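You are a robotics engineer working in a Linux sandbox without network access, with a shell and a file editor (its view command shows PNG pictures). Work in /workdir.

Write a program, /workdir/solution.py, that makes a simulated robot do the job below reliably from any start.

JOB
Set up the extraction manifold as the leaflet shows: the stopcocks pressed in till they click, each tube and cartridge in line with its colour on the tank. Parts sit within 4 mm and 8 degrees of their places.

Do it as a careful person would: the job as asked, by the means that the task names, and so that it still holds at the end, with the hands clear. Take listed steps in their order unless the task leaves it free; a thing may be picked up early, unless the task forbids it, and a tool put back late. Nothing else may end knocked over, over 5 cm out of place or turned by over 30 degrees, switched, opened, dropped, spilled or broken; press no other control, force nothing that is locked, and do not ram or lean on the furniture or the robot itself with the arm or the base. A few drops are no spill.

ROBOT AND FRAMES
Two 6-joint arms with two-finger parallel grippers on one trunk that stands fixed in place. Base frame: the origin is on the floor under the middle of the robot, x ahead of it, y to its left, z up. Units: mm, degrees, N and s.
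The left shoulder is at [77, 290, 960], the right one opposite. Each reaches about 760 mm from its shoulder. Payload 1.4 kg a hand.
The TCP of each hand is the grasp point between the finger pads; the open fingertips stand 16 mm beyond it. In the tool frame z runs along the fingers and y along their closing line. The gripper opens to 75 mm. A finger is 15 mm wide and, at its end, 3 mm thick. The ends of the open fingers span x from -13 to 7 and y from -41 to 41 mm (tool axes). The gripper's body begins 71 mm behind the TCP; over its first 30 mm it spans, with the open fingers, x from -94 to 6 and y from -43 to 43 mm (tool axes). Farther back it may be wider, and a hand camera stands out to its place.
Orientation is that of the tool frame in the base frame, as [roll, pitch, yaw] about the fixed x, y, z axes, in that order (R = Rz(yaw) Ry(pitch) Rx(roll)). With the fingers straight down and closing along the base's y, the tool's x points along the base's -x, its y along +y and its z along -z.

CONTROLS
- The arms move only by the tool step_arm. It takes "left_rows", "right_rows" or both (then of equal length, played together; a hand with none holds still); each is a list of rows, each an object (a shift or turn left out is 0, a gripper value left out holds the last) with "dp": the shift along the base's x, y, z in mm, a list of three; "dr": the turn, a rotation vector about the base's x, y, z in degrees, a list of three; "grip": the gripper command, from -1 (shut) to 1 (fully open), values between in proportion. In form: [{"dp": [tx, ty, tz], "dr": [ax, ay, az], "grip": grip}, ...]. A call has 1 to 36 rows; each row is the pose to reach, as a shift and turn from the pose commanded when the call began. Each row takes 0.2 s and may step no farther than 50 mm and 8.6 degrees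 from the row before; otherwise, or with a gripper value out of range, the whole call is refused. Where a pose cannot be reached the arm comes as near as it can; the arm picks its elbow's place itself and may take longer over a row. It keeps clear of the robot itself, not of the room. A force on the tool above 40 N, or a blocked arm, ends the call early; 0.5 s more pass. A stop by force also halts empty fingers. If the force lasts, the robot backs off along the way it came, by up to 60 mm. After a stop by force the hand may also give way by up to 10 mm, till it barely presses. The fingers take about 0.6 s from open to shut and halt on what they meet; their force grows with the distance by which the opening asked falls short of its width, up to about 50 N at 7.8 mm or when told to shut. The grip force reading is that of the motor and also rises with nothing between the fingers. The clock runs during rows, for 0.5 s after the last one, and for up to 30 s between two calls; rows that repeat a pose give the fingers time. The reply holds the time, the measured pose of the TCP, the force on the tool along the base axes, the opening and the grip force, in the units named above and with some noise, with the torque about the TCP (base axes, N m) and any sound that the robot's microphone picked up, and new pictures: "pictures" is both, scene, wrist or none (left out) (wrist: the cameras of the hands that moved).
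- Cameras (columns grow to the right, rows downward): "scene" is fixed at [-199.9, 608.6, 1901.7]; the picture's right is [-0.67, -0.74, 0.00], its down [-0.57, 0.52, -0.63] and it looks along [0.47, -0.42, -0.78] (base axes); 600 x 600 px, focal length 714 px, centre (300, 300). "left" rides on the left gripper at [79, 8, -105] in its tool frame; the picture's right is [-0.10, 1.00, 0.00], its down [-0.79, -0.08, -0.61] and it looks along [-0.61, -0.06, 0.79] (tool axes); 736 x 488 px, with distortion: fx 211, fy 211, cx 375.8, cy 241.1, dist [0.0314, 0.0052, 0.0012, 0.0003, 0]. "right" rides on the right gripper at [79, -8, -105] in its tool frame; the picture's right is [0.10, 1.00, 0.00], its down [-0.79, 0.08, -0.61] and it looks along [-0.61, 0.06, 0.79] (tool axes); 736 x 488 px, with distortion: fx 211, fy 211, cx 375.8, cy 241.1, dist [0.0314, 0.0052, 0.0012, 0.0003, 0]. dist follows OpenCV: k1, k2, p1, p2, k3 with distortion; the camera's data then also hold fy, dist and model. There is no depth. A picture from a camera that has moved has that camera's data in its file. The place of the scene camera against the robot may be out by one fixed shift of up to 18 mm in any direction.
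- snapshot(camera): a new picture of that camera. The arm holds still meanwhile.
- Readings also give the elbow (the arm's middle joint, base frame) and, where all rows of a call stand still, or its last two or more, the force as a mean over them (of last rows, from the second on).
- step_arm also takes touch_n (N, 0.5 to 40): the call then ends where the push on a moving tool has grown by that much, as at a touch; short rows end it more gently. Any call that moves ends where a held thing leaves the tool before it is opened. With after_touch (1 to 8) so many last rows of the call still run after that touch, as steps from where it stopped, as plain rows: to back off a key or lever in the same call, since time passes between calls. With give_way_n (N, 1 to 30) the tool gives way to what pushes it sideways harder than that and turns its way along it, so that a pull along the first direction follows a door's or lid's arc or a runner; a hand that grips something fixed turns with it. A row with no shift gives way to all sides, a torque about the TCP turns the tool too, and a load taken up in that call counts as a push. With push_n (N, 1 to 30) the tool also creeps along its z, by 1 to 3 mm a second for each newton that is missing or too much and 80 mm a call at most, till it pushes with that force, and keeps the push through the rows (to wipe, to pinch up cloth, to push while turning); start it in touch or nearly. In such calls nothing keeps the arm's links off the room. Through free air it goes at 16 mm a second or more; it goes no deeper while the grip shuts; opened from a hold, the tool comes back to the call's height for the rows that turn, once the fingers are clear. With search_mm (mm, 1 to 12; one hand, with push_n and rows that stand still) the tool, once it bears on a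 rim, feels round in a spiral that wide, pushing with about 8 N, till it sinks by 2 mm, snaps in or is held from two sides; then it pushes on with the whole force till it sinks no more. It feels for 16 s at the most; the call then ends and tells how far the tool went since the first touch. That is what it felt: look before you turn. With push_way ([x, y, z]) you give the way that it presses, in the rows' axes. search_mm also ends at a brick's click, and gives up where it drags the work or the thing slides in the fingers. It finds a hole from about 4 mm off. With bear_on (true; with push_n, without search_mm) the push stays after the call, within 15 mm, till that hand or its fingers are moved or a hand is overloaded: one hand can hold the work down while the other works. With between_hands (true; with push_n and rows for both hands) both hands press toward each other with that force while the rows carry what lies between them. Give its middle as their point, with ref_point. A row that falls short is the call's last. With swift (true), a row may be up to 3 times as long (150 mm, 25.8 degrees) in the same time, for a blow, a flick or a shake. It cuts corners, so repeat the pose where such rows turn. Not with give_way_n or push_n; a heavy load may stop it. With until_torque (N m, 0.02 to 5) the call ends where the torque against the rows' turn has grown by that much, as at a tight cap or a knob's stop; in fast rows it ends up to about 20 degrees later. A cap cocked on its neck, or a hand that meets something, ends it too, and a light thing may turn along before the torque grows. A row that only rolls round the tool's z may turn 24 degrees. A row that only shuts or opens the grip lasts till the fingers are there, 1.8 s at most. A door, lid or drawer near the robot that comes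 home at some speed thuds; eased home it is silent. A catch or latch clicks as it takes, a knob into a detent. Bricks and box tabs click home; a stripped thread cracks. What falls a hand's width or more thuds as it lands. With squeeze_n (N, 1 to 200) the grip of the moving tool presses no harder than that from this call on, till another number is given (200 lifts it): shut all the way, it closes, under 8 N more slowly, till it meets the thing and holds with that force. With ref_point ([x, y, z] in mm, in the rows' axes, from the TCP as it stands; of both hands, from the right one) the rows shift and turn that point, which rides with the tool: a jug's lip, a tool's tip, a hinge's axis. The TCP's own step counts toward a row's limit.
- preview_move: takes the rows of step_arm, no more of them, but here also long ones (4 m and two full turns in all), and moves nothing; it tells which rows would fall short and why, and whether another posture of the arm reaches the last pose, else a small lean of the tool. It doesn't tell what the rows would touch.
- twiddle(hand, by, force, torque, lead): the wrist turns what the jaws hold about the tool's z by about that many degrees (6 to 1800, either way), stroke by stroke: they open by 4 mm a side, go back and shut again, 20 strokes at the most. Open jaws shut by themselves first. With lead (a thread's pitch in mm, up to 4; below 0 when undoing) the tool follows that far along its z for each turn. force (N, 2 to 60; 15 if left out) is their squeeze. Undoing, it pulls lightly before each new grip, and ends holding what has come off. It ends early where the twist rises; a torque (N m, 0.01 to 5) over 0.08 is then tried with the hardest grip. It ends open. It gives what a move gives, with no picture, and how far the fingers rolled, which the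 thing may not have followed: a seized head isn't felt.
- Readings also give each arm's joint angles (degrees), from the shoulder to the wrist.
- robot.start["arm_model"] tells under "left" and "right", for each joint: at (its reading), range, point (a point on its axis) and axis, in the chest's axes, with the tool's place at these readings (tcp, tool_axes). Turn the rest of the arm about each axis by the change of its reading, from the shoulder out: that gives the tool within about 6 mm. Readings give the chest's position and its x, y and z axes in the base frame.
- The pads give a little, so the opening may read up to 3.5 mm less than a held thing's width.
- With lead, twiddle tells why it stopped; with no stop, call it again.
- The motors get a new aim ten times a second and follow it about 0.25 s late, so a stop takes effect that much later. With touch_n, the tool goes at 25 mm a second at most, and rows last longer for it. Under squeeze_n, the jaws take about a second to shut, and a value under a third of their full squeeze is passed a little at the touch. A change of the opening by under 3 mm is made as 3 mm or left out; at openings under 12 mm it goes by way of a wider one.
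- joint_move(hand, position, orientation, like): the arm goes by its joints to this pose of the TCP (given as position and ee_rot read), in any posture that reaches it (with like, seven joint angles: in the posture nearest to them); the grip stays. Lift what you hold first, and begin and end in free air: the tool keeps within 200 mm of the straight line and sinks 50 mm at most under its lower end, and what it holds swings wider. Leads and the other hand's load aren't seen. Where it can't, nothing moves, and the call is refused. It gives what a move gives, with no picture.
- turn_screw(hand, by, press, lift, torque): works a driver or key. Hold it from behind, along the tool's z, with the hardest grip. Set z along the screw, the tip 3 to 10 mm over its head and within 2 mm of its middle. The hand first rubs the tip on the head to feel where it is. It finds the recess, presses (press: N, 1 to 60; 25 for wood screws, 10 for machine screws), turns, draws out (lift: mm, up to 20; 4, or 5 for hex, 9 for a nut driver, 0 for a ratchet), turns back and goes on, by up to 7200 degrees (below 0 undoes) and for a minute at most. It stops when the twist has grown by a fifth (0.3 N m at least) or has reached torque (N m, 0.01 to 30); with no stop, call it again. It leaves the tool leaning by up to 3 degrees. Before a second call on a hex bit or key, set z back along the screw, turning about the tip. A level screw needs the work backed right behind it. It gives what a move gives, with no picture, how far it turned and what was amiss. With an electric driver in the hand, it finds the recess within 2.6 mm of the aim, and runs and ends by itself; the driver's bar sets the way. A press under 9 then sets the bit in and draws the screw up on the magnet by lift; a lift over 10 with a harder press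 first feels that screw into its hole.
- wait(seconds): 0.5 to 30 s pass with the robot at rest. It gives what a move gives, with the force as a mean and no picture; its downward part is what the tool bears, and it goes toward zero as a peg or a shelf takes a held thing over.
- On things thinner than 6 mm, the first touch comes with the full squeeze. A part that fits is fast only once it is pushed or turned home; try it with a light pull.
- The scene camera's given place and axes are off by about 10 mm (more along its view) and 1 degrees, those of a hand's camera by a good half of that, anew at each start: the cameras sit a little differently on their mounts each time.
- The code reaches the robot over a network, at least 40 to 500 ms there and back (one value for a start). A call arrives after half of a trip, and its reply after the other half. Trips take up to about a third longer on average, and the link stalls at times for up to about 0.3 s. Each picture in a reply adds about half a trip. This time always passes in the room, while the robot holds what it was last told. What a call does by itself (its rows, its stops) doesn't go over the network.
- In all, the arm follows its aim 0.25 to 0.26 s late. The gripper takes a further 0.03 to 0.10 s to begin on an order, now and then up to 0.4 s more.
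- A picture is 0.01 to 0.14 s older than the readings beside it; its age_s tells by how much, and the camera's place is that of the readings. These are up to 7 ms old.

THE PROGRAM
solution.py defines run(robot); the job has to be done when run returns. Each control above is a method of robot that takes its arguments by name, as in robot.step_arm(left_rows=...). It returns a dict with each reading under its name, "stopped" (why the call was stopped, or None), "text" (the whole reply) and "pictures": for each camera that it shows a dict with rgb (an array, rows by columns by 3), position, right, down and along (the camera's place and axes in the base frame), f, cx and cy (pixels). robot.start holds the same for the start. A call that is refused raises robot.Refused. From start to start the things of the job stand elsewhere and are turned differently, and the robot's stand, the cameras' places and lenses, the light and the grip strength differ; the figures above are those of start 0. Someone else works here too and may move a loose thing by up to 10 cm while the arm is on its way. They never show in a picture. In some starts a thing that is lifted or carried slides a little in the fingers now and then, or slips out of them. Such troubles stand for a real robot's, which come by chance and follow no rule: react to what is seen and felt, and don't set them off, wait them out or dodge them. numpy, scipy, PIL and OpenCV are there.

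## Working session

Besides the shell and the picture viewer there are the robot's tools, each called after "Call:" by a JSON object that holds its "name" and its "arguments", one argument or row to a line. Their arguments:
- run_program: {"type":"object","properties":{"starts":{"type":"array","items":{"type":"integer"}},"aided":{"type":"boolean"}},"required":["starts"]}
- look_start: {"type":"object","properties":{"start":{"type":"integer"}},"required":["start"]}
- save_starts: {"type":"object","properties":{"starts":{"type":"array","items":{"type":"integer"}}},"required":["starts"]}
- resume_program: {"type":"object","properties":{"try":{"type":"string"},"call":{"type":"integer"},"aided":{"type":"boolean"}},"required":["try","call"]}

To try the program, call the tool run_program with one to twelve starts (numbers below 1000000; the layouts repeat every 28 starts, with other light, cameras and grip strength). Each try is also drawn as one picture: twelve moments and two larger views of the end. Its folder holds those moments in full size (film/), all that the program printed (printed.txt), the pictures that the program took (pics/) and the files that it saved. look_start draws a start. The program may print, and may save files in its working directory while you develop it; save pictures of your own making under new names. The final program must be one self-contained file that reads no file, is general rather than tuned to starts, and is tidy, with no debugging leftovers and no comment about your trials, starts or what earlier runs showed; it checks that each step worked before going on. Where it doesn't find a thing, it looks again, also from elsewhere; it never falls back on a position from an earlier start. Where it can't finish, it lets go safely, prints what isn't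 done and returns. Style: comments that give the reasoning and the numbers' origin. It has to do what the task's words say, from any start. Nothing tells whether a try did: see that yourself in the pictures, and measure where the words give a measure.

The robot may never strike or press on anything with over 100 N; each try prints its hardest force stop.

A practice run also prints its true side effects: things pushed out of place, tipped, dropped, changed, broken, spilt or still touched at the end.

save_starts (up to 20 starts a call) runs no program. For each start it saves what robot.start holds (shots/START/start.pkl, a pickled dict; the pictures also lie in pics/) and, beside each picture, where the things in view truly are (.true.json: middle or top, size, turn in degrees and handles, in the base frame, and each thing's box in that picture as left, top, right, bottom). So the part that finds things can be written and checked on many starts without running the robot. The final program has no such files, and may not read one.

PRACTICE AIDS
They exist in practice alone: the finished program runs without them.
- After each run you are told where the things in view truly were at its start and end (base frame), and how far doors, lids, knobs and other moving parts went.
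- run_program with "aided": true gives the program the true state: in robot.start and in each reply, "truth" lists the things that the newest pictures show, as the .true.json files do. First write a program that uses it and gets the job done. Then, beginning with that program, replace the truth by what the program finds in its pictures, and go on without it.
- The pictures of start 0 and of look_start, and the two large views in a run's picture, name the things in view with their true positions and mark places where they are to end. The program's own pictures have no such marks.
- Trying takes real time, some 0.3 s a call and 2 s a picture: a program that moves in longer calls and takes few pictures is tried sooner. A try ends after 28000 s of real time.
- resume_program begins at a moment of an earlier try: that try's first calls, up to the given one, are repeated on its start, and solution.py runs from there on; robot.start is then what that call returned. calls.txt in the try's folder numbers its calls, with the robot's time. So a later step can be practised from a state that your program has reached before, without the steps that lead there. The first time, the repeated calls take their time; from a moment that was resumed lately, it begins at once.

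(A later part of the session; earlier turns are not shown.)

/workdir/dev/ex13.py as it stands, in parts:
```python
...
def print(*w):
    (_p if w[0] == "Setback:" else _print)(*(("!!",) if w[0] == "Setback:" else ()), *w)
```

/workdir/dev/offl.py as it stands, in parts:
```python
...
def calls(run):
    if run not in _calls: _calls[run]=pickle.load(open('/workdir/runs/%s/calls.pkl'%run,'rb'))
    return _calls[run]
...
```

View /workdir/tmp/s0.png

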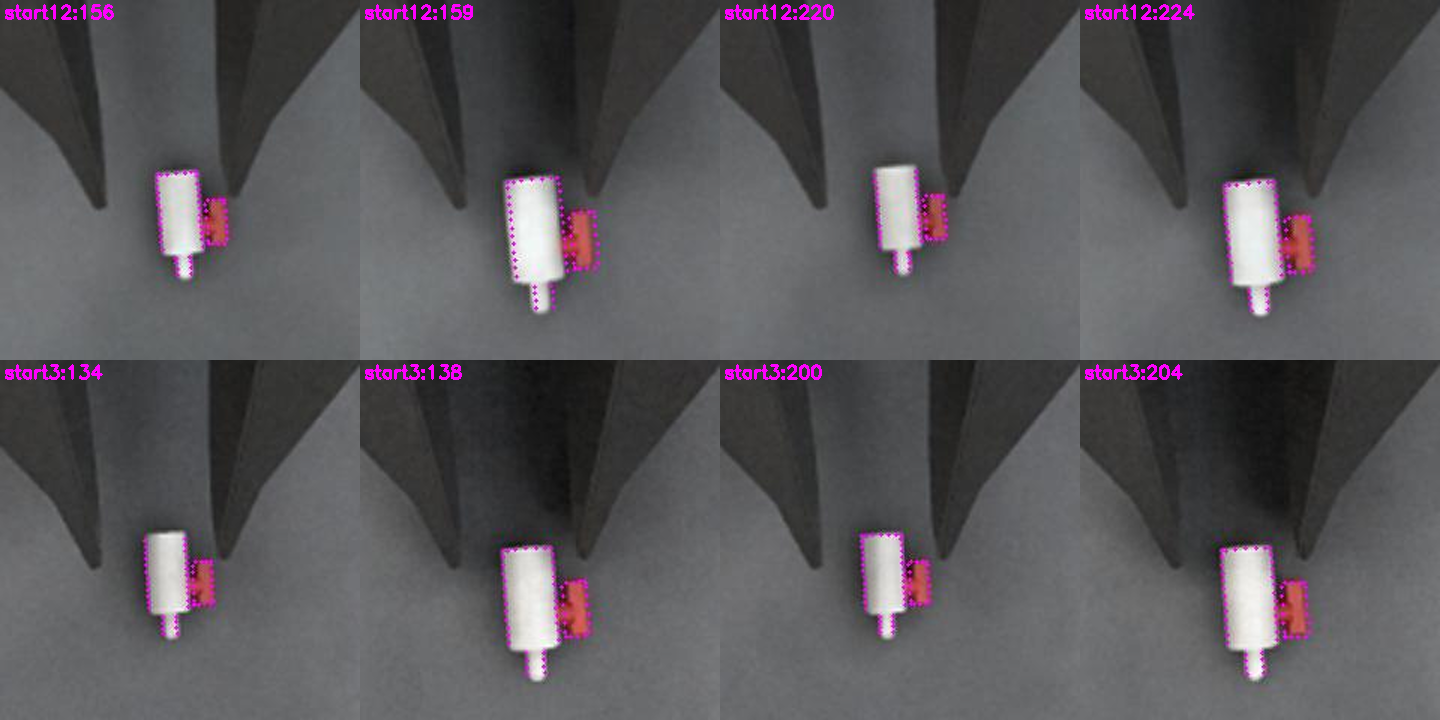

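```bash
cd /workdir/dev; for a in "029_start3 551 612" "029_start12 392 440" "029_start20 121 175"; do set -- $a; echo == $a; awk -v a=$2 -v b=$3 '$1>=a && $1<=b' ../runs/$1/log.txt | grep 'follow\|JUMP\|\* \|!!\|EXTRA' | sed 's/  */ /g; s/, /,/g' | cut -c1-150 | head -22; done
```

```text
== 029_start3 551 612
551 * plan stopcock 18 left (0,55) ('turned',20) fall 0 room [-0.2 8. ] slack [87.5 60.9]
561 JUMP held stopcock [(22,5)] [ 0.5 0.4 1.8 -14.1 4.6 -10.4]
561 * pick stopcock 10.5 [ -1.2 2.6 -2.7 -10.8 -14.3 0.9]
563 follow stopcock [(22,16)] [-0.1 0.1 0.2 -0.7 -0.4 -0.5]
567 * watch right [ 547.3 -115.9 927.9] (-14,35)
569 follow stopcock [(22,12),(22,19)] [ 0.6 -0.6 -0.3 -0.4 -1.4 0. ]
572 JUMP held stopcock [(22,12),(22,13)] [-0.6 -0.5 0.3 -1.2 7.8 2.3]
575 follow stopcock [(22,12),(22,17)] [ 0. 0. -0. 0.3 -0.9 -0.6]
578 follow stopcock [(22,12),(22,15)] [ 0.2 0. 0.1 0.1 -0.4 -0.4]
581 JUMP held stopcock [(0,0),(22,2)] [ -4.4 -1.5 -1.1 0.4 -10.6 -1.9]
588 * lower stopcock 3.0 [-5.7 -2.6 8.3 -3.3 -0.8 -0.8] [-9.1 -0. 20.5]
590 JUMP held stopcock [(20,6),(22,6)] [ 4.6 2.3 1.5 -1.4 6.4 -1.6]
593 follow stopcock [(22,12),(22,15)] [-0. -0.2 0.2 0.6 1.2 0.6]
596 follow stopcock [(22,13),(22,16)] [-0.2 -0.3 0.1 0.1 0.2 0.2]
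599 follow stopcock [(22,12),(22,11)] [-0.6 0. -0.4 0.2 -0. -0.1]
602 JUMP held stopcock [(22,15),(22,9)] [-0.3 0. 0.2 0.4 2.9 1.1]
605 follow stopcock [(22,13),(22,6)] [-0.1 -0.2 0. 0.4 -0.1 -0.2]
610 step l 3 [-2.9 -0.7 -2.5] [-0.1 0.8 -0.1] -> [552.7,12.6,938.1] F [-3.0,-0.1,14.2] w 10.5 55.1 ('EXTRA',{'stopped': 'stopped in row 2 (left hand):
610 !! Setback: the left hand is blocked
== 029_start12 392 440
392 * plan stopcock 16 left (0,65) ('turned',0) fall 0 room [0.5 5. ] slack [98.4 16.1]
404 JUMP held stopcock [(22,8)] [ 0.7 1.2 1.2 -13.6 -0.4 -7.6]
404 * pick stopcock 10.3 [ -0.3 1.9 -2. -12.5 -9. 1.3]
406 follow stopcock [(22,15)] [ 0.1 0.1 -0. -2.1 0.2 -1.1]
408 step l 14 [166.9 169.5 -2.3] [-77.2 39.5 8.3] -> [533.4,135.0,951.4] F [-6.1,-0.1,-0.7] w 10.3 57.2 ('EXTRA',{'left hand out of reach,approached a
409 step l 2 [ 20.1 17.6 -14.6] [-6.5 7. 0.2] -> [537.9,137.2,947.1] F [-4.4,0.0,-0.5] w 10.3 57.1 ('EXTRA',{'left hand out of reach,approached as far
410 * watch right [520.7 20. 947.3] (-14,50)
412 follow stopcock [(22,9),(22,14)] [ 0.9 -0.6 0.7 1.5 1.1 0.5]
413 step l 10 [ 15.4 15.2 -15.7] [-6.1 7. 0.9] -> [539.1,138.2,945.0] F [-1.2,0.2,1.6] w 10.3 57.1 ('EXTRA',{'left hand out of reach,approached as far
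415 follow stopcock [(22,2),(22,15)] [-0.1 -0.2 0.3 0.7 0.2 0.2]
416 step l 10 [ 15. 14.8 -13.6] [-5.7 6.7 1.2] -> [539.5,138.8,939.9] F [4.8,0.4,0.6] w 10.3 56.8 ('EXTRA',{'left hand out of reach,approached as far 
418 JUMP held stopcock [(22,1),(22,15)] [-0.5 -0. 0.1 -1.2 4. -0.4]
419 step l 11 [ 12.3 15.5 -12.2] [-9.3 3.7 -1.7] -> [541.2,139.1,940.3] F [-4.9,-0.9,-1.3] w 10.3 57.1 ('EXTRA',{'left hand out of reach,approached as
421 follow stopcock [(22,6),(22,14)] [-1. 0.2 -0.3 -0. 0.2 -0.2]
422 step l 10 [ 11.5 15.8 -12.5] [-8.6 3.1 -2.1] -> [542.3,138.9,938.4] F [3.0,-0.1,1.1] w 10.3 56.8 ('EXTRA',{'left hand out of reach,approached as f
424 JUMP held stopcock [(22,8),(22,17)] [ 0.4 0.2 0.4 -1.6 2.5 -0.6]
425 step l 12 [10.6 16.6 -9.6] [-10.2 2.1 -4.8] -> [542.9,138.4,937.8] F [-4.4,-1.2,-1.3] w 10.3 56.8 ('EXTRA',{'left hand out of reach,approached as 
426 step l 6 [ 6.9 9.9 -2.7] [-3.3 2.6 -1.7] -> [544.1,138.4,936.6] F [-1.9,-0.6,0.2] w 10.3 56.8 ('EXTRA',{'left hand out of reach,approached as far 
427 step l 6 [ 6.2 10. -2.7] [-3.1 2.5 -1.9] -> [545.0,138.7,936.2] F [0.1,0.1,1.4] w 10.3 57.2 ('EXTRA',{'left hand out of reach,approached as far as
428 step l 6 [ 5.7 9.9 -2.6] [-2.9 2.5 -2. ] -> [544.7,139.0,935.0] F [-3.4,-1.2,-0.8] w 10.3 57.2 ('EXTRA',{'left hand out of reach,approached as far
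429 step l 6 [ 6. 9.7 -2.7] [-2.8 2.3 -2. ] -> [544.6,139.3,932.4] F [1.0,0.4,-0.1] w 10.3 56.7 ('EXTRA',{'left hand out of reach,approached as far as
430 step l 6 [ 6.3 9.6 -2.6] [-2.6 2.2 -2.2] -> [545.5,139.1,933.4] F [-4.7,-1.3,-0.8] w 10.3 56.8 ('EXTRA',{'left hand out of reach,approached as far
== 029_start20 121 175
121 * plan stopcock 15 left (180,55) ('turned',-29) fall 0 room [-0.3 8. ] slack [62.5 47.7]
136 JUMP held stopcock [(20,9)] [-3.2 1.3 2.7 10.3 -2.2 7.4]
136 * pick stopcock 10.7 [ -1.8 3.4 -3.7 -7.6 -10.7 0.1]
138 JUMP held stopcock [(22,12)] [ 0.1 -0. 0.1 -2.1 -1. -1.7]
142 step r 17 [203.6 365.6 -12.4] [ 3.7 -20.4 15.1] -> [574.5,-72.5,991.7] F [-4.3,-2.4,-1.2] w 75.0 0.2 ('EXTRA',{'right hand out of reach,approached
143 step r 1 [ 4. 3.5 -1.6] [ 0.1 -0.2 -0.9] -> [576.1,-71.4,991.5] F [-2.0,-1.3,0.3] w 75.0 0.0 ('EXTRA',{'right hand out of reach,approached as far 
143 * watch right [570.9 -71.5 984.6] (16,50)
145 follow stopcock [(22,14),(19,3)] [-1.1 -0.1 -0.4 -1.2 -1. -1. ]
146 step l 5 [ -1. 0.5 -11.1] [-0.4 2.7 -1.6] -> [594.2,124.1,949.5] F [-2.4,0.4,-0.3] w 10.6 53.9 ('EXTRA',{'left hand out of reach,approached as far
148 follow stopcock [(22,12),(19,1)] [-0.2 -0.1 0. -1.4 -1.2 -1.3]
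151 follow stopcock [(22,15),(17,1)] [-0.4 0.1 -0.5 -0.1 -0.5 -0.2]
157 * lower stopcock 3.0 [-0.5 0.3 2.2 0.1 0.2 -0.1] [ 0.8 -0.8 0.9]
159 JUMP held stopcock [(22,16),(17,2)] [ 1.1 0.2 -3. -1.3 10.3 -1.8]
162 follow stopcock [(22,15),(19,16)] [ 0.4 0.1 -0.2 0.1 0.1 0.6]
163 step l 11 [0.9 3.2 1.6] [ 6.9 -7. -1.1] -> [593.5,125.8,933.2] F [3.2,-3.4,1.6] w 10.6 54.5 ('EXTRA',{'left hand out of reach,approached as far as
165 follow stopcock [(22,17),(18,13)] [ 0.5 0.1 -0.6 1.7 -0.1 1.1]
166 step l 7 [3.6 1. 2.7] [ 4.3 -4. 1.6] -> [593.4,125.8,933.3] F [2.7,-2.1,1.5] w 10.6 53.9 ('EXTRA',{'left hand out of reach,approached as far as th
168 follow stopcock [(22,19),(18,12)] [ 0.1 0. -0.1 0.6 -0.1 0.4]
169 step l 8 [4.1 0.9 2.4] [ 4.3 -4. 2.4] -> [593.4,125.8,933.4] F [3.2,-1.6,0.3] w 10.6 53.8 ('EXTRA',{'left hand out of reach,approached as far as t
171 follow stopcock [(22,18),(18,12)] [-0. 0. -0.1 0.4 -0. 0.3]
172 step l 8 [4.4 0.9 2.2] [ 4.3 -3.9 3. ] -> [593.3,125.8,933.6] F [2.4,-2.1,-0.6] w 10.6 54.5 ('EXTRA',{'left hand out of reach,approached as far as
174 follow stopcock [(22,17),(18,12)] [ 0.1 0. -0. 0.2 0.2 0.1]
```

```bash
cd /workdir/dev; export OMP_NUM_THREADS=1; cat > t58.py <<'E'
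from offl import *
for run,ns in (('029_start12',(407,408,409,413,425)),('029_start20',(142,146,163,166)),('029_start9',(667,676))):
    c=calls(run)[1]
    for n in ns:
        nm,k,rep=c[n-1]; h='left' if 'left_rows' in k else 'right'
        print(run,n,h,rep[h+'_position'],rep[h+'_joint angles'],[(a[:90],b) for a,b in rep.items() if 'reach' in a or 'itself' in a])
E
python t58.py; grep -c 'out of reach,' ../runs/029_*/log.txt ../runs/028_*/log.txt
```

```text
029_start12 407 left [384.1, -16.3, 951.7] [58.0, 38.7, 0.0, 66.5, 72.4, 114.0, -82.1] []
029_start12 408 left [533.4, 135.0, 951.4] [5.3, 51.9, 0.0, 46.4, 85.3, 31.9, -117.1] [('left hand out of reach, approached as far as the arm can', 'row 13 (row 13: joint 4, 6 at its end (1 is at the shoulder); short by 8.0 mm and 2.0 degrees)')]
029_start12 409 left [537.9, 137.2, 947.1] [4.6, 54.6, 0.0, 43.1, 87.4, 30.3, -117.5] [('left hand out of reach, approached as far as the arm can', 'row 1 (row 1: joint 4, 6 at its end (1 is at the shoulder); short by 9.0 mm and 3.0 degrees)')]
029_start12 413 left [539.1, 138.2, 945.0] [4.3, 55.3, 0.0, 42.5, 87.8, 29.5, -117.5] [('left hand out of reach, approached as far as the arm can', 'row 2 (row 2: joint 4, 6 at its end (1 is at the shoulder); short by 4.0 mm and 1.0 degrees)')]
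029_start12 425 left [542.9, 138.4, 937.8] [3.5, 57.9, 0.0, 41.0, 88.4, 26.3, -117.8] [('left hand out of reach, approached as far as the arm can', 'row 2 (row 2: joint 4, 6 at its end (1 is at the shoulder); short by 4.0 mm and 2.0 degrees)')]
029_start20 142 right [574.5, -72.5, 991.7] [25.6, 29.6, 0.0, 77.5, 21.4, 98.0, 7.1] [('right hand out of reach, approached as far as the arm can', 'row 17 (row 17: the arm would meet the other arm; short by 3.0 mm and 0.0 degrees)')]
029_start20 146 left [594.2, 124.1, 949.5] [28.6, 53.7, 0.0, 42.3, 60.2, 139.9, 68.0] [('left hand out of reach, approached as far as the arm can', 'row 1 (row 1: the arm would meet the other arm; short by 4.0 mm and 1.0 degrees)')]
029_start20 163 left [593.5, 125.8, 933.2] [28.2, 51.3, 0.0, 50.3, 52.4, 138.4, 61.4] [('left hand out of reach, approached as far as the arm can', 'row 7 (row 7: the arm would meet the other arm; short by 1.0 mm and 4.0 degrees)')]
029_start20 166 left [593.4, 125.8, 933.3] [28.2, 51.3, 0.0, 50.4, 52.4, 138.4, 61.4] [('left hand out of reach, approached as far as the arm can', 'row 3 (row 3: the arm would meet the other arm; short by 3.0 mm and 4.0 degrees)')]
029_start9 667 left [318.7, -246.0, 758.8] [61.5, 60.9, 0.0, 74.3, 0.2, 73.2, -20.6] []
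029_start9 676 left [303.3, -191.0, 759.3] [59.7, 53.5, 0.0, 84.7, 5.5, 71.9, -19.7] []
../runs/029_start12/log.txt:94
../runs/029_start20/log.txt:62
../runs/029_start3/log.txt:6
../runs/029_start9/log.txt:8
../runs/028_start200/log.txt:0
../runs/028_start201/log.txt:0
../runs/028_start202/log.txt:0
../runs/028_start203/log.txt:0
../runs/028_start204/log.txt:0
../runs/028_start205/log.txt:0
../runs/028_start206/log.txt:0
../runs/028_start207/log.txt:0
../runs/028_start208/log.txt:0
../runs/028_start209/log.txt:0
../runs/028_start210/log.txt:0
../runs/028_start211/log.txt:0
```

```bash
cd /workdir; ls; wc -l src/*.py; cat mk.sh; cat src/a_head.py src/b_shape.py
```

```text
__pycache__
dev
mk.sh
pics
runs
shots
solution.py
src
start0
tmp
    91 src/a_head.py
   239 src/b_shape.py
   153 src/c_things.py
   546 src/d_world.py
   187 src/e_hand.py
   600 src/f_job.py
  1816 total
#!/bin/sh
cd /workdir; cat src/*.py > solution.py; for f in "$@"; do cat dev/$f.py >> solution.py; done; python -m py_compile solution.py && wc -l solution.py
"""Sets up the extraction manifold as its leaflet shows.

The order is the leaflet's: the rack into the tank, six tubes into the rack, the lid on, six stopcocks pressed into the
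lid till they click, their handles to the front, and six cartridges on top. Each tube and cartridge goes in line with
the label of its colour.

The arms' readings are off by far more than the holes forgive, so nothing is done blind. One Kalman filter holds the
poses of all things and the errors of both arms, and learns them by fitting the things' outlines to the pictures of the
hand cameras. One hand carries a part while the other watches it from the side. Each step is checked, and what has
slipped, fallen or been moved is looked for and taken up again.

Units are mm, degrees and N. A pose is a 4 x 4 matrix, in the base frame unless it is said to be on something.
"""
import cv2
import numpy as np
from scipy.linalg import block_diag
from scipy.ndimage import grey_dilation
from scipy.spatial import ConvexHull
from scipy.spatial.transform import Rotation

X, Y, Z = np.eye(3)
norm = np.linalg.norm


class Setback(Exception):
    """A step has gone wrong. Looking again and trying anew may mend it."""


# ---------------------------------------------------------------- poses

def pose(position=(0, 0, 0), degrees=(0, 0, 0)):
    """The matrix of a position and a rotation vector, or a stack of them."""
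    shape = np.shape(degrees)
    T = np.zeros(np.broadcast_shapes(np.shape(position), shape)[:-1] + (4, 4))
    T[..., :3, :3] = Rotation.from_rotvec(np.radians(degrees).reshape(-1, 3)).as_matrix().reshape(shape + (3,))
    T[..., :3, 3], T[..., 3, 3] = position, 1
    return T


def frame(position, axes):
    """The pose whose axes are the given columns, squared up."""
    return pose(position, Rotation.from_matrix(axes).as_rotvec(degrees=True))


def turn_of(T):
    return Rotation.from_matrix(T[..., :3, :3]).as_rotvec(degrees=True)


def inverse(T):
    return np.linalg.inv(T)


def apply(T, points):
    return np.asarray(points, float) @ np.swapaxes(T[..., :3, :3], -1, -2) + (T[:3, 3] if T.ndim == 2 else T[:, None, :3, 3])


def difference(T, start):
    """The shift and the turn, both in the base's axes, that lead from start to T."""
    return np.concatenate([T[..., :3, 3] - start[..., :3, 3], turn_of(T @ inverse(start))], -1)


def moved(T, step):
    """T after a shift and a turn about its own origin, both in the base's axes; or after each of many."""
    step = np.asarray(step, float)
    return pose(T[..., :3, 3] + step[..., :3], step[..., 3:]) @ pose(-T[..., :3, 3]) @ T


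def raised(T, height):
    return pose(np.multiply.outer(height, Z)) @ T


def heading_of(v):
    return np.degrees(np.arctan2(v[..., 1], v[..., 0]))


def unit(v):
    return v / (norm(v, axis=-1, keepdims=True) + 1e-12)


def twists(position, axes):
    """What a mm along each axis and a degree about each do: columns of (speed at the origin, spin)."""
    (x, y, z), columns = position, np.zeros((6, 6))
    columns[:3, :3], columns[3:, 3:] = axes[:3, :3], np.radians(axes[:3, :3])
    columns[:3, 3:] = [[0, -z, y], [z, 0, -x], [-y, x, 0]] @ columns[3:, 3:]
    return columns


def grid(*axes):
    return np.stack(np.meshgrid(*axes, indexing="ij"), -1).reshape(-1, len(axes))


# ---------------------------------------------------------------- shapes

# How the inside of an edge compares with what lies beyond it in a picture.
LIGHT, DARK, VIVID, ANY = range(4)
# What a spot on a thing looks like. COLOURED is any of the first three.
BLUE, GREEN, YELLOW, RED, COLOURED, WHITE, BLACK = range(7)
COLOUR_NAMES = ["blue", "green", "yellow"]


class Shape:
    """A thing as edges to measure, marks to find it by, and convex solids that hide and obstruct."""

    def __init__(self, spacing=4.1):
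        self.spacing = spacing
        self.edges = np.zeros((0, 16))   # place, tangent, outward, seen face, hidden face, tone
        self.flanks = np.zeros((0, 5))   # point of an upright cylinder's axis, radius, tone
        self.marks = []                  # place, look, and 1 if the place has that look or -1 if it lacks it
        self.solids = []                 # hull, planes, whether opaque

    def mark(self, xs, ys, z, look, sign=1):
        self.marks += [(np.array([x, y, z], float), look, sign) for x in xs for y in ys]

    def edge(self, place, tangent, outward, seen, hidden, tone):
        columns = [np.broadcast_to(v, place.shape) for v in (place, tangent, outward, seen, hidden)]
        self.edges = np.vstack([self.edges, np.column_stack(columns + [np.full(len(place), tone)])])

    def solid(self, corners, opaque=True):
        hull = ConvexHull(np.array(corners, float))
        self.solids.append((hull, np.unique(hull.equations.round(6), axis=0), opaque))

    def line(self, a, b, outward, seen, hidden, tone, trim=1.5):
        a, b = np.array(a, float), np.array(b, float)
        length = norm(b - a)
        if length > 2 * trim:
            along = np.linspace(trim, length - trim, int(length / self.spacing) + 2)
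            self.edge(a + np.outer(along, unit(b - a)), unit(b - a), outward, seen, hidden, tone)

    def spokes(self, radius, axes=(X, Y)):
        angles = np.linspace(0, 2 * np.pi, max(12, int(7 * radius / self.spacing)), endpoint=False)
        return np.outer(np.cos(angles), axes[0]) + np.outer(np.sin(angles), axes[1])

    def box(self, x, y, z, tone=None, trim=6.0, opaque=True, foot=True):
        """Of a box only the outline counts: the edges between a seen and a hidden face, short of round corners.

        Without foot, the lower edges are left out: what stands on a surface meets it in its own shadow."""
        spans = np.array([x, y, z], float)
        self.solid(grid(*spans), opaque)
        for k in range(3 if tone is not None else 0):
            i, j = (k + 1) % 3, (k + 2) % 3
            for high_i, high_j in np.ndindex(2, 2):
                ends = np.zeros((2, 3))
                ends[:, k], ends[:, i], ends[:, j] = spans[k], spans[i, high_i], spans[j, high_j]
                one, other = np.eye(3)[i] * (2 * high_i - 1), np.eye(3)[j] * (2 * high_j - 1)
                if trim < 2 or k < 2 and (foot or ends[0, 2] == z[1]):
                    self.line(*ends, one + other, one, other, tone, trim)
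                    self.line(*ends, one + other, other, one, tone, trim)

    def cylinder(self, z, radius, tone=None, rims="", x=0, y=0, opaque=True):
        """An upright cylinder. Rims: t, b the outline of its top and bottom; n the top's near arc."""
        axis, out = np.array([x, y, 0.0]), self.spokes(radius)
        self.solid([axis + h * Z + radius * spoke for spoke in self.spokes(0) for h in z], opaque)
        if tone is None:
            return
        low, high = (axis + h * Z + radius * out for h in z)
        along = np.cross(Z, out)
        if "t" in rims:
            self.edge(high, along, out + Z, Z, out, tone)
        if "n" in rims:
            self.edge(high, along, Z, out, -out, tone)
        if "b" in rims:
            self.edge(low, along, -Z, out, -out, tone)
        heights = np.linspace(z[0] + 1.5, z[1] - 1.5, int((z[1] - z[0]) / self.spacing * 1.5) + 1)
        self.flanks = np.vstack([self.flanks, [(x, y, h, radius, tone) for h in heights]])

    def disc(self, centre, radius, tone, axes=(X, Y)):
        out, face = self.spokes(radius, axes), np.cross(*axes)
        self.edge(np.array(centre) + radius * out, np.cross(face, out), out, face, -face, tone)

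    def outline(self, eye):
        """The edge points that face the eye, as rows of place, tangent, outward direction and tone."""
        sight = unit(eye - self.edges[:, :3])
        seen, hidden = self.edges[:, 9:12], self.edges[:, 12:15]
        # A flat figure that is seen at under 12 degrees is too thin to tell its two sides apart.
        facing = ((seen * sight).sum(1) > -0.2 * (seen * hidden).sum(1)) & ((hidden * sight).sum(1) < 0)
        rows = [self.edges[facing][:, np.r_[:9, 15]]]
        axis, radius, tone = np.split(self.flanks, [3, 4], axis=1)
        level = (eye - axis) * (1, 1, 0)
        near = np.minimum(radius / (norm(level, axis=1, keepdims=True) + 1e-9), 0.99)
        for sign in (1, -1):
            side = near * unit(level) + sign * np.sqrt(1 - near ** 2) * np.cross(Z, unit(level))
            rows.append(np.hstack([axis + radius * side, np.broadcast_to(Z, side.shape), side, tone]))
        return np.vstack(rows)

    def hides(self, eye, points, margins):
        """Which points lie behind a solid, seen from the eye, with the solids grown by each point's margin."""
        hidden = np.zeros(len(points), bool)
        rays = (points - eye).T
        for _, planes, opaque in self.solids:
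            if opaque:
                rate = planes[:, :3] @ rays + 1e-9
                cross = (margins - (planes[:, :3] @ eye + planes[:, 3])[:, None]) / rate
                hidden |= np.where(rate < 0, cross, 0).max(0) < np.where(rate > 0, cross, 1).min(0).clip(max=1)
        return hidden

    def corners(self):
        return np.vstack([hull.points for hull, _, _ in self.solids])

    def skin(self, spacing):
        """Points all over the solids, about that far apart."""
        points = []
        for hull, _, _ in self.solids:
            for corners in hull.points[hull.simplices]:
                n = int(norm(corners - np.roll(corners, 1, 0), axis=1).max() / spacing) + 1
                points += [np.array([i, j, n - i - j]) / n @ corners for i in range(n + 1) for j in range(n + 1 - i)]
        points = np.array(points)
        return points[np.unique((points / spacing * (1.3, 4, 1.3)).round(), axis=0, return_index=True)[1]]

    def patches(self, count, random):
        """Up to that many equal patches of its sides: their places, their normals, and which solid each is on.

        Its ends are left out, for they are hollow or in the shade."""
        hulls = [hull for hull, _, _ in self.solids]
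        corners = np.vstack([hull.points[hull.simplices] for hull in hulls])
        normals = np.vstack([hull.equations[:, :3] for hull in hulls])
        owners = np.repeat(np.arange(len(hulls)), [len(hull.simplices) for hull in hulls])
        areas = norm(np.cross(corners[:, 1] - corners[:, 0], corners[:, 2] - corners[:, 0]), axis=1).cumsum()
        faces = np.searchsorted(areas, (np.arange(count) + 0.5) / count * areas[-1])
        places = np.einsum("nk,nki->ni", random.dirichlet(np.ones(3), count), corners[faces])
        outside = (self.distance(places + 0.05 * normals[faces], 1) > 0) & (np.abs(normals[faces, 2]) < 0.5)
        return places[outside], normals[faces][outside], owners[faces][outside]

    def distance(self, points, enough):
        """How far each point is outside the solids, or at least `enough`."""
        nearest = np.full(len(points), float(enough))
        for hull, planes, _ in self.solids:
            near = ((points > hull.min_bound - enough) & (points < hull.max_bound + enough)).all(1)
            to_faces = (points[near] @ planes[:, :3].T + planes[:, 3]).max(1)
            nearest[near] = np.minimum(nearest[near], to_faces)
        return nearest


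def distances(poses, points, obstacles, enough):
    """For each pose of a body, how near each of these points comes to the table or an obstacle; `enough` at the most."""
    places = apply(poses, points).reshape(-1, 3)
    nearest = np.minimum(places[:, 2] - TABLE, enough)
    for shape, T in obstacles:
        corners = apply(T, shape.corners())
        near = ((places > corners.min(0) - enough) & (places < corners.max(0) + enough)).all(1)
        nearest[near] = np.minimum(nearest[near], shape.distance(apply(inverse(T), places[near]), enough))
    return nearest.reshape(len(poses), len(points))


def clearance(poses, points, obstacles, enough):
    return distances(poses, points, obstacles, enough).min(1)


# ---------------------------------------------------------------- pictures

class Picture:
    GREY = np.array([125, 130, 131], np.float32)    # the table's colour in a picture in which white has no cast

    def __init__(self, data):
        self.rgb = np.array(data["rgb"], np.float32)
        self.size = np.array(self.rgb.shape[1::-1])
        self.focus = np.array([data["f"], data.get("fy", data["f"])])
        self.middle = np.array([data["cx"], data["cy"]])
        self.distortion = data.get("dist", np.zeros(5))
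        self.looks = None

    def pixels(self, points):
        """Pixels of points in the camera's frame, by OpenCV's lens model."""
        depth = np.maximum(points[..., 2], 1.0)
        x, y = points[..., 0] / depth, points[..., 1] / depth
        k1, k2, p1, p2, k3 = self.distortion
        r = x * x + y * y
        gain = 1 + r * (k1 + r * (k2 + r * k3))
        bent = np.stack([x * gain + 2 * p1 * x * y + p2 * (r + 2 * x * x),
                         y * gain + 2 * p2 * x * y + p1 * (r + 2 * y * y)], -1)
        return np.clip(bent * self.focus + self.middle, -1e4, 1e4)

    def shows(self, pixels, margin=6):
        return ((pixels > margin) & (pixels < self.size - 1 - margin)).all(-1)

    def sample(self, pixels):
        """Colours at an array of rows by columns of pixels."""
        return cv2.remap(self.rgb, pixels.astype(np.float32), None, cv2.INTER_CUBIC, borderMode=cv2.BORDER_REPLICATE)

    def classify(self, grey):
        """Evens out exposure and cast by the table's grey, and notes how much each pixel has each look, from 0 to 1."""
        self.rgb *= self.GREY / grey
        red, green, blue = np.moveaxis(self.rgb / self.GREY, 2, 0)
        high, low = np.maximum(np.maximum(red, green), blue), np.minimum(np.minimum(red, green), blue)
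        leads = [blue - np.maximum(red, green), green - np.maximum(red, blue),
                 np.minimum(red, green) - blue - 1.2 * np.abs(red - green) + 0.3 * np.maximum(red - green, 0),
                 red - 1.3 * np.maximum(green, blue)]
        hues = [np.clip((lead / (high + 0.15) - 0.1) / 0.12, 0, 1) for lead in leads]
        # White parts are about twice as bright as the table, the black ones half as bright.
        self.looks = np.array(hues + [np.maximum.reduce(hues[:3]), np.clip((low - 1.25) / 0.3, 0, 1),
                                      np.clip((0.8 - high) / 0.2, 0, 1)], np.float32)

    def trace(self, pixels, normals, tones, reach):
        """Walks along each normal in half pixels. Returns the steps and, at each, the picture's slope, the contrast
        of an edge of the wanted tone (0 for none), and whether the inside is the lighter side."""
        steps = np.arange(-reach - 3, reach + 3.1, 0.5)
        line = pixels[:, None] + steps[:, None] * normals[:, None]
        beside = normals[:, None, ::-1] * (1, -1)
        profile = sum(self.sample(line + k * beside) for k in (-1, 0, 1)) / 3
        slope = norm(profile[:, 4:-2] - profile[:, 2:-4], axis=2)
        inside, outside = profile[:, :-6], profile[:, 6:]
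        lighter = inside.mean(2) - outside.mean(2)
        # Saturation, damped in the dark. Burnt-out white would take on a tint from the evening out.
        richer = np.subtract(*(250 * np.ptp(side.clip(max=220), axis=2) / (side.max(2) + 80) for side in (inside, outside)))
        contrast = np.choose(tones[:, None], [lighter, -lighter, np.where(richer > 17, richer, 0), np.abs(lighter)])
        peak = np.zeros(slope.shape, bool)
        peak[:, 1:-1] = (slope[:, 1:-1] > slope[:, :-2]) & (slope[:, 1:-1] >= slope[:, 2:])
        # A step of 10 grey levels stands clear of the grain; one of 60 is as good as any.
        return steps[3:-3], slope, peak * (contrast > 10) * np.minimum(contrast, 60), np.sign(lighter)

    def find_edges(self, pixels, normals, tones, spread):
        """For each expected edge point: how far along its normal the picture has it (NaN for nowhere), and
        whether it is lighter inside. Spread is how far off the expectation may be, in pixels."""
        steps, slope, contrast, lighter = self.trace(pixels, normals, tones, min(2.5 * spread.max(), 40))
        score = contrast * np.exp(-0.5 * (steps / spread[:, None]) ** 2)
        rows, best = np.arange(len(pixels)), np.clip(score.argmax(1), 1, len(steps) - 2)
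        before, at, after = (slope[rows, best + k] for k in (-1, 0, 1))
        offset = steps[best] + 0.25 * (before - after) / np.minimum(before - 2 * at + after, -1e-6)
        found = (score[rows, best] > 0) & (np.abs(steps[best]) < 2.5 * spread)
        return np.where(found, offset, np.nan), lighter[rows, best]

    def support(self, pixels, normals, tones, shifts):
        """For each row of shifts along the normals, how well the edge points would then lie on the picture's edges.

        An edge counts for more where it is the only one far and wide, as the borders of a coloured band are."""
        steps, _, contrast, _ = self.trace(pixels, normals, tones, 40)
        near = grey_dilation(np.minimum(contrast / 40, 1), structure=-(np.arange(-5, 6)[None] / 5) ** 2)
        evidence = np.log1p(near / (0.1 + near.mean(1, keepdims=True)))
        columns = np.clip(2 * (shifts - steps[0]) + 0.5, 0, len(steps) - 1).astype(int)
        return evidence[np.arange(len(pixels)), columns].sum(1)
```

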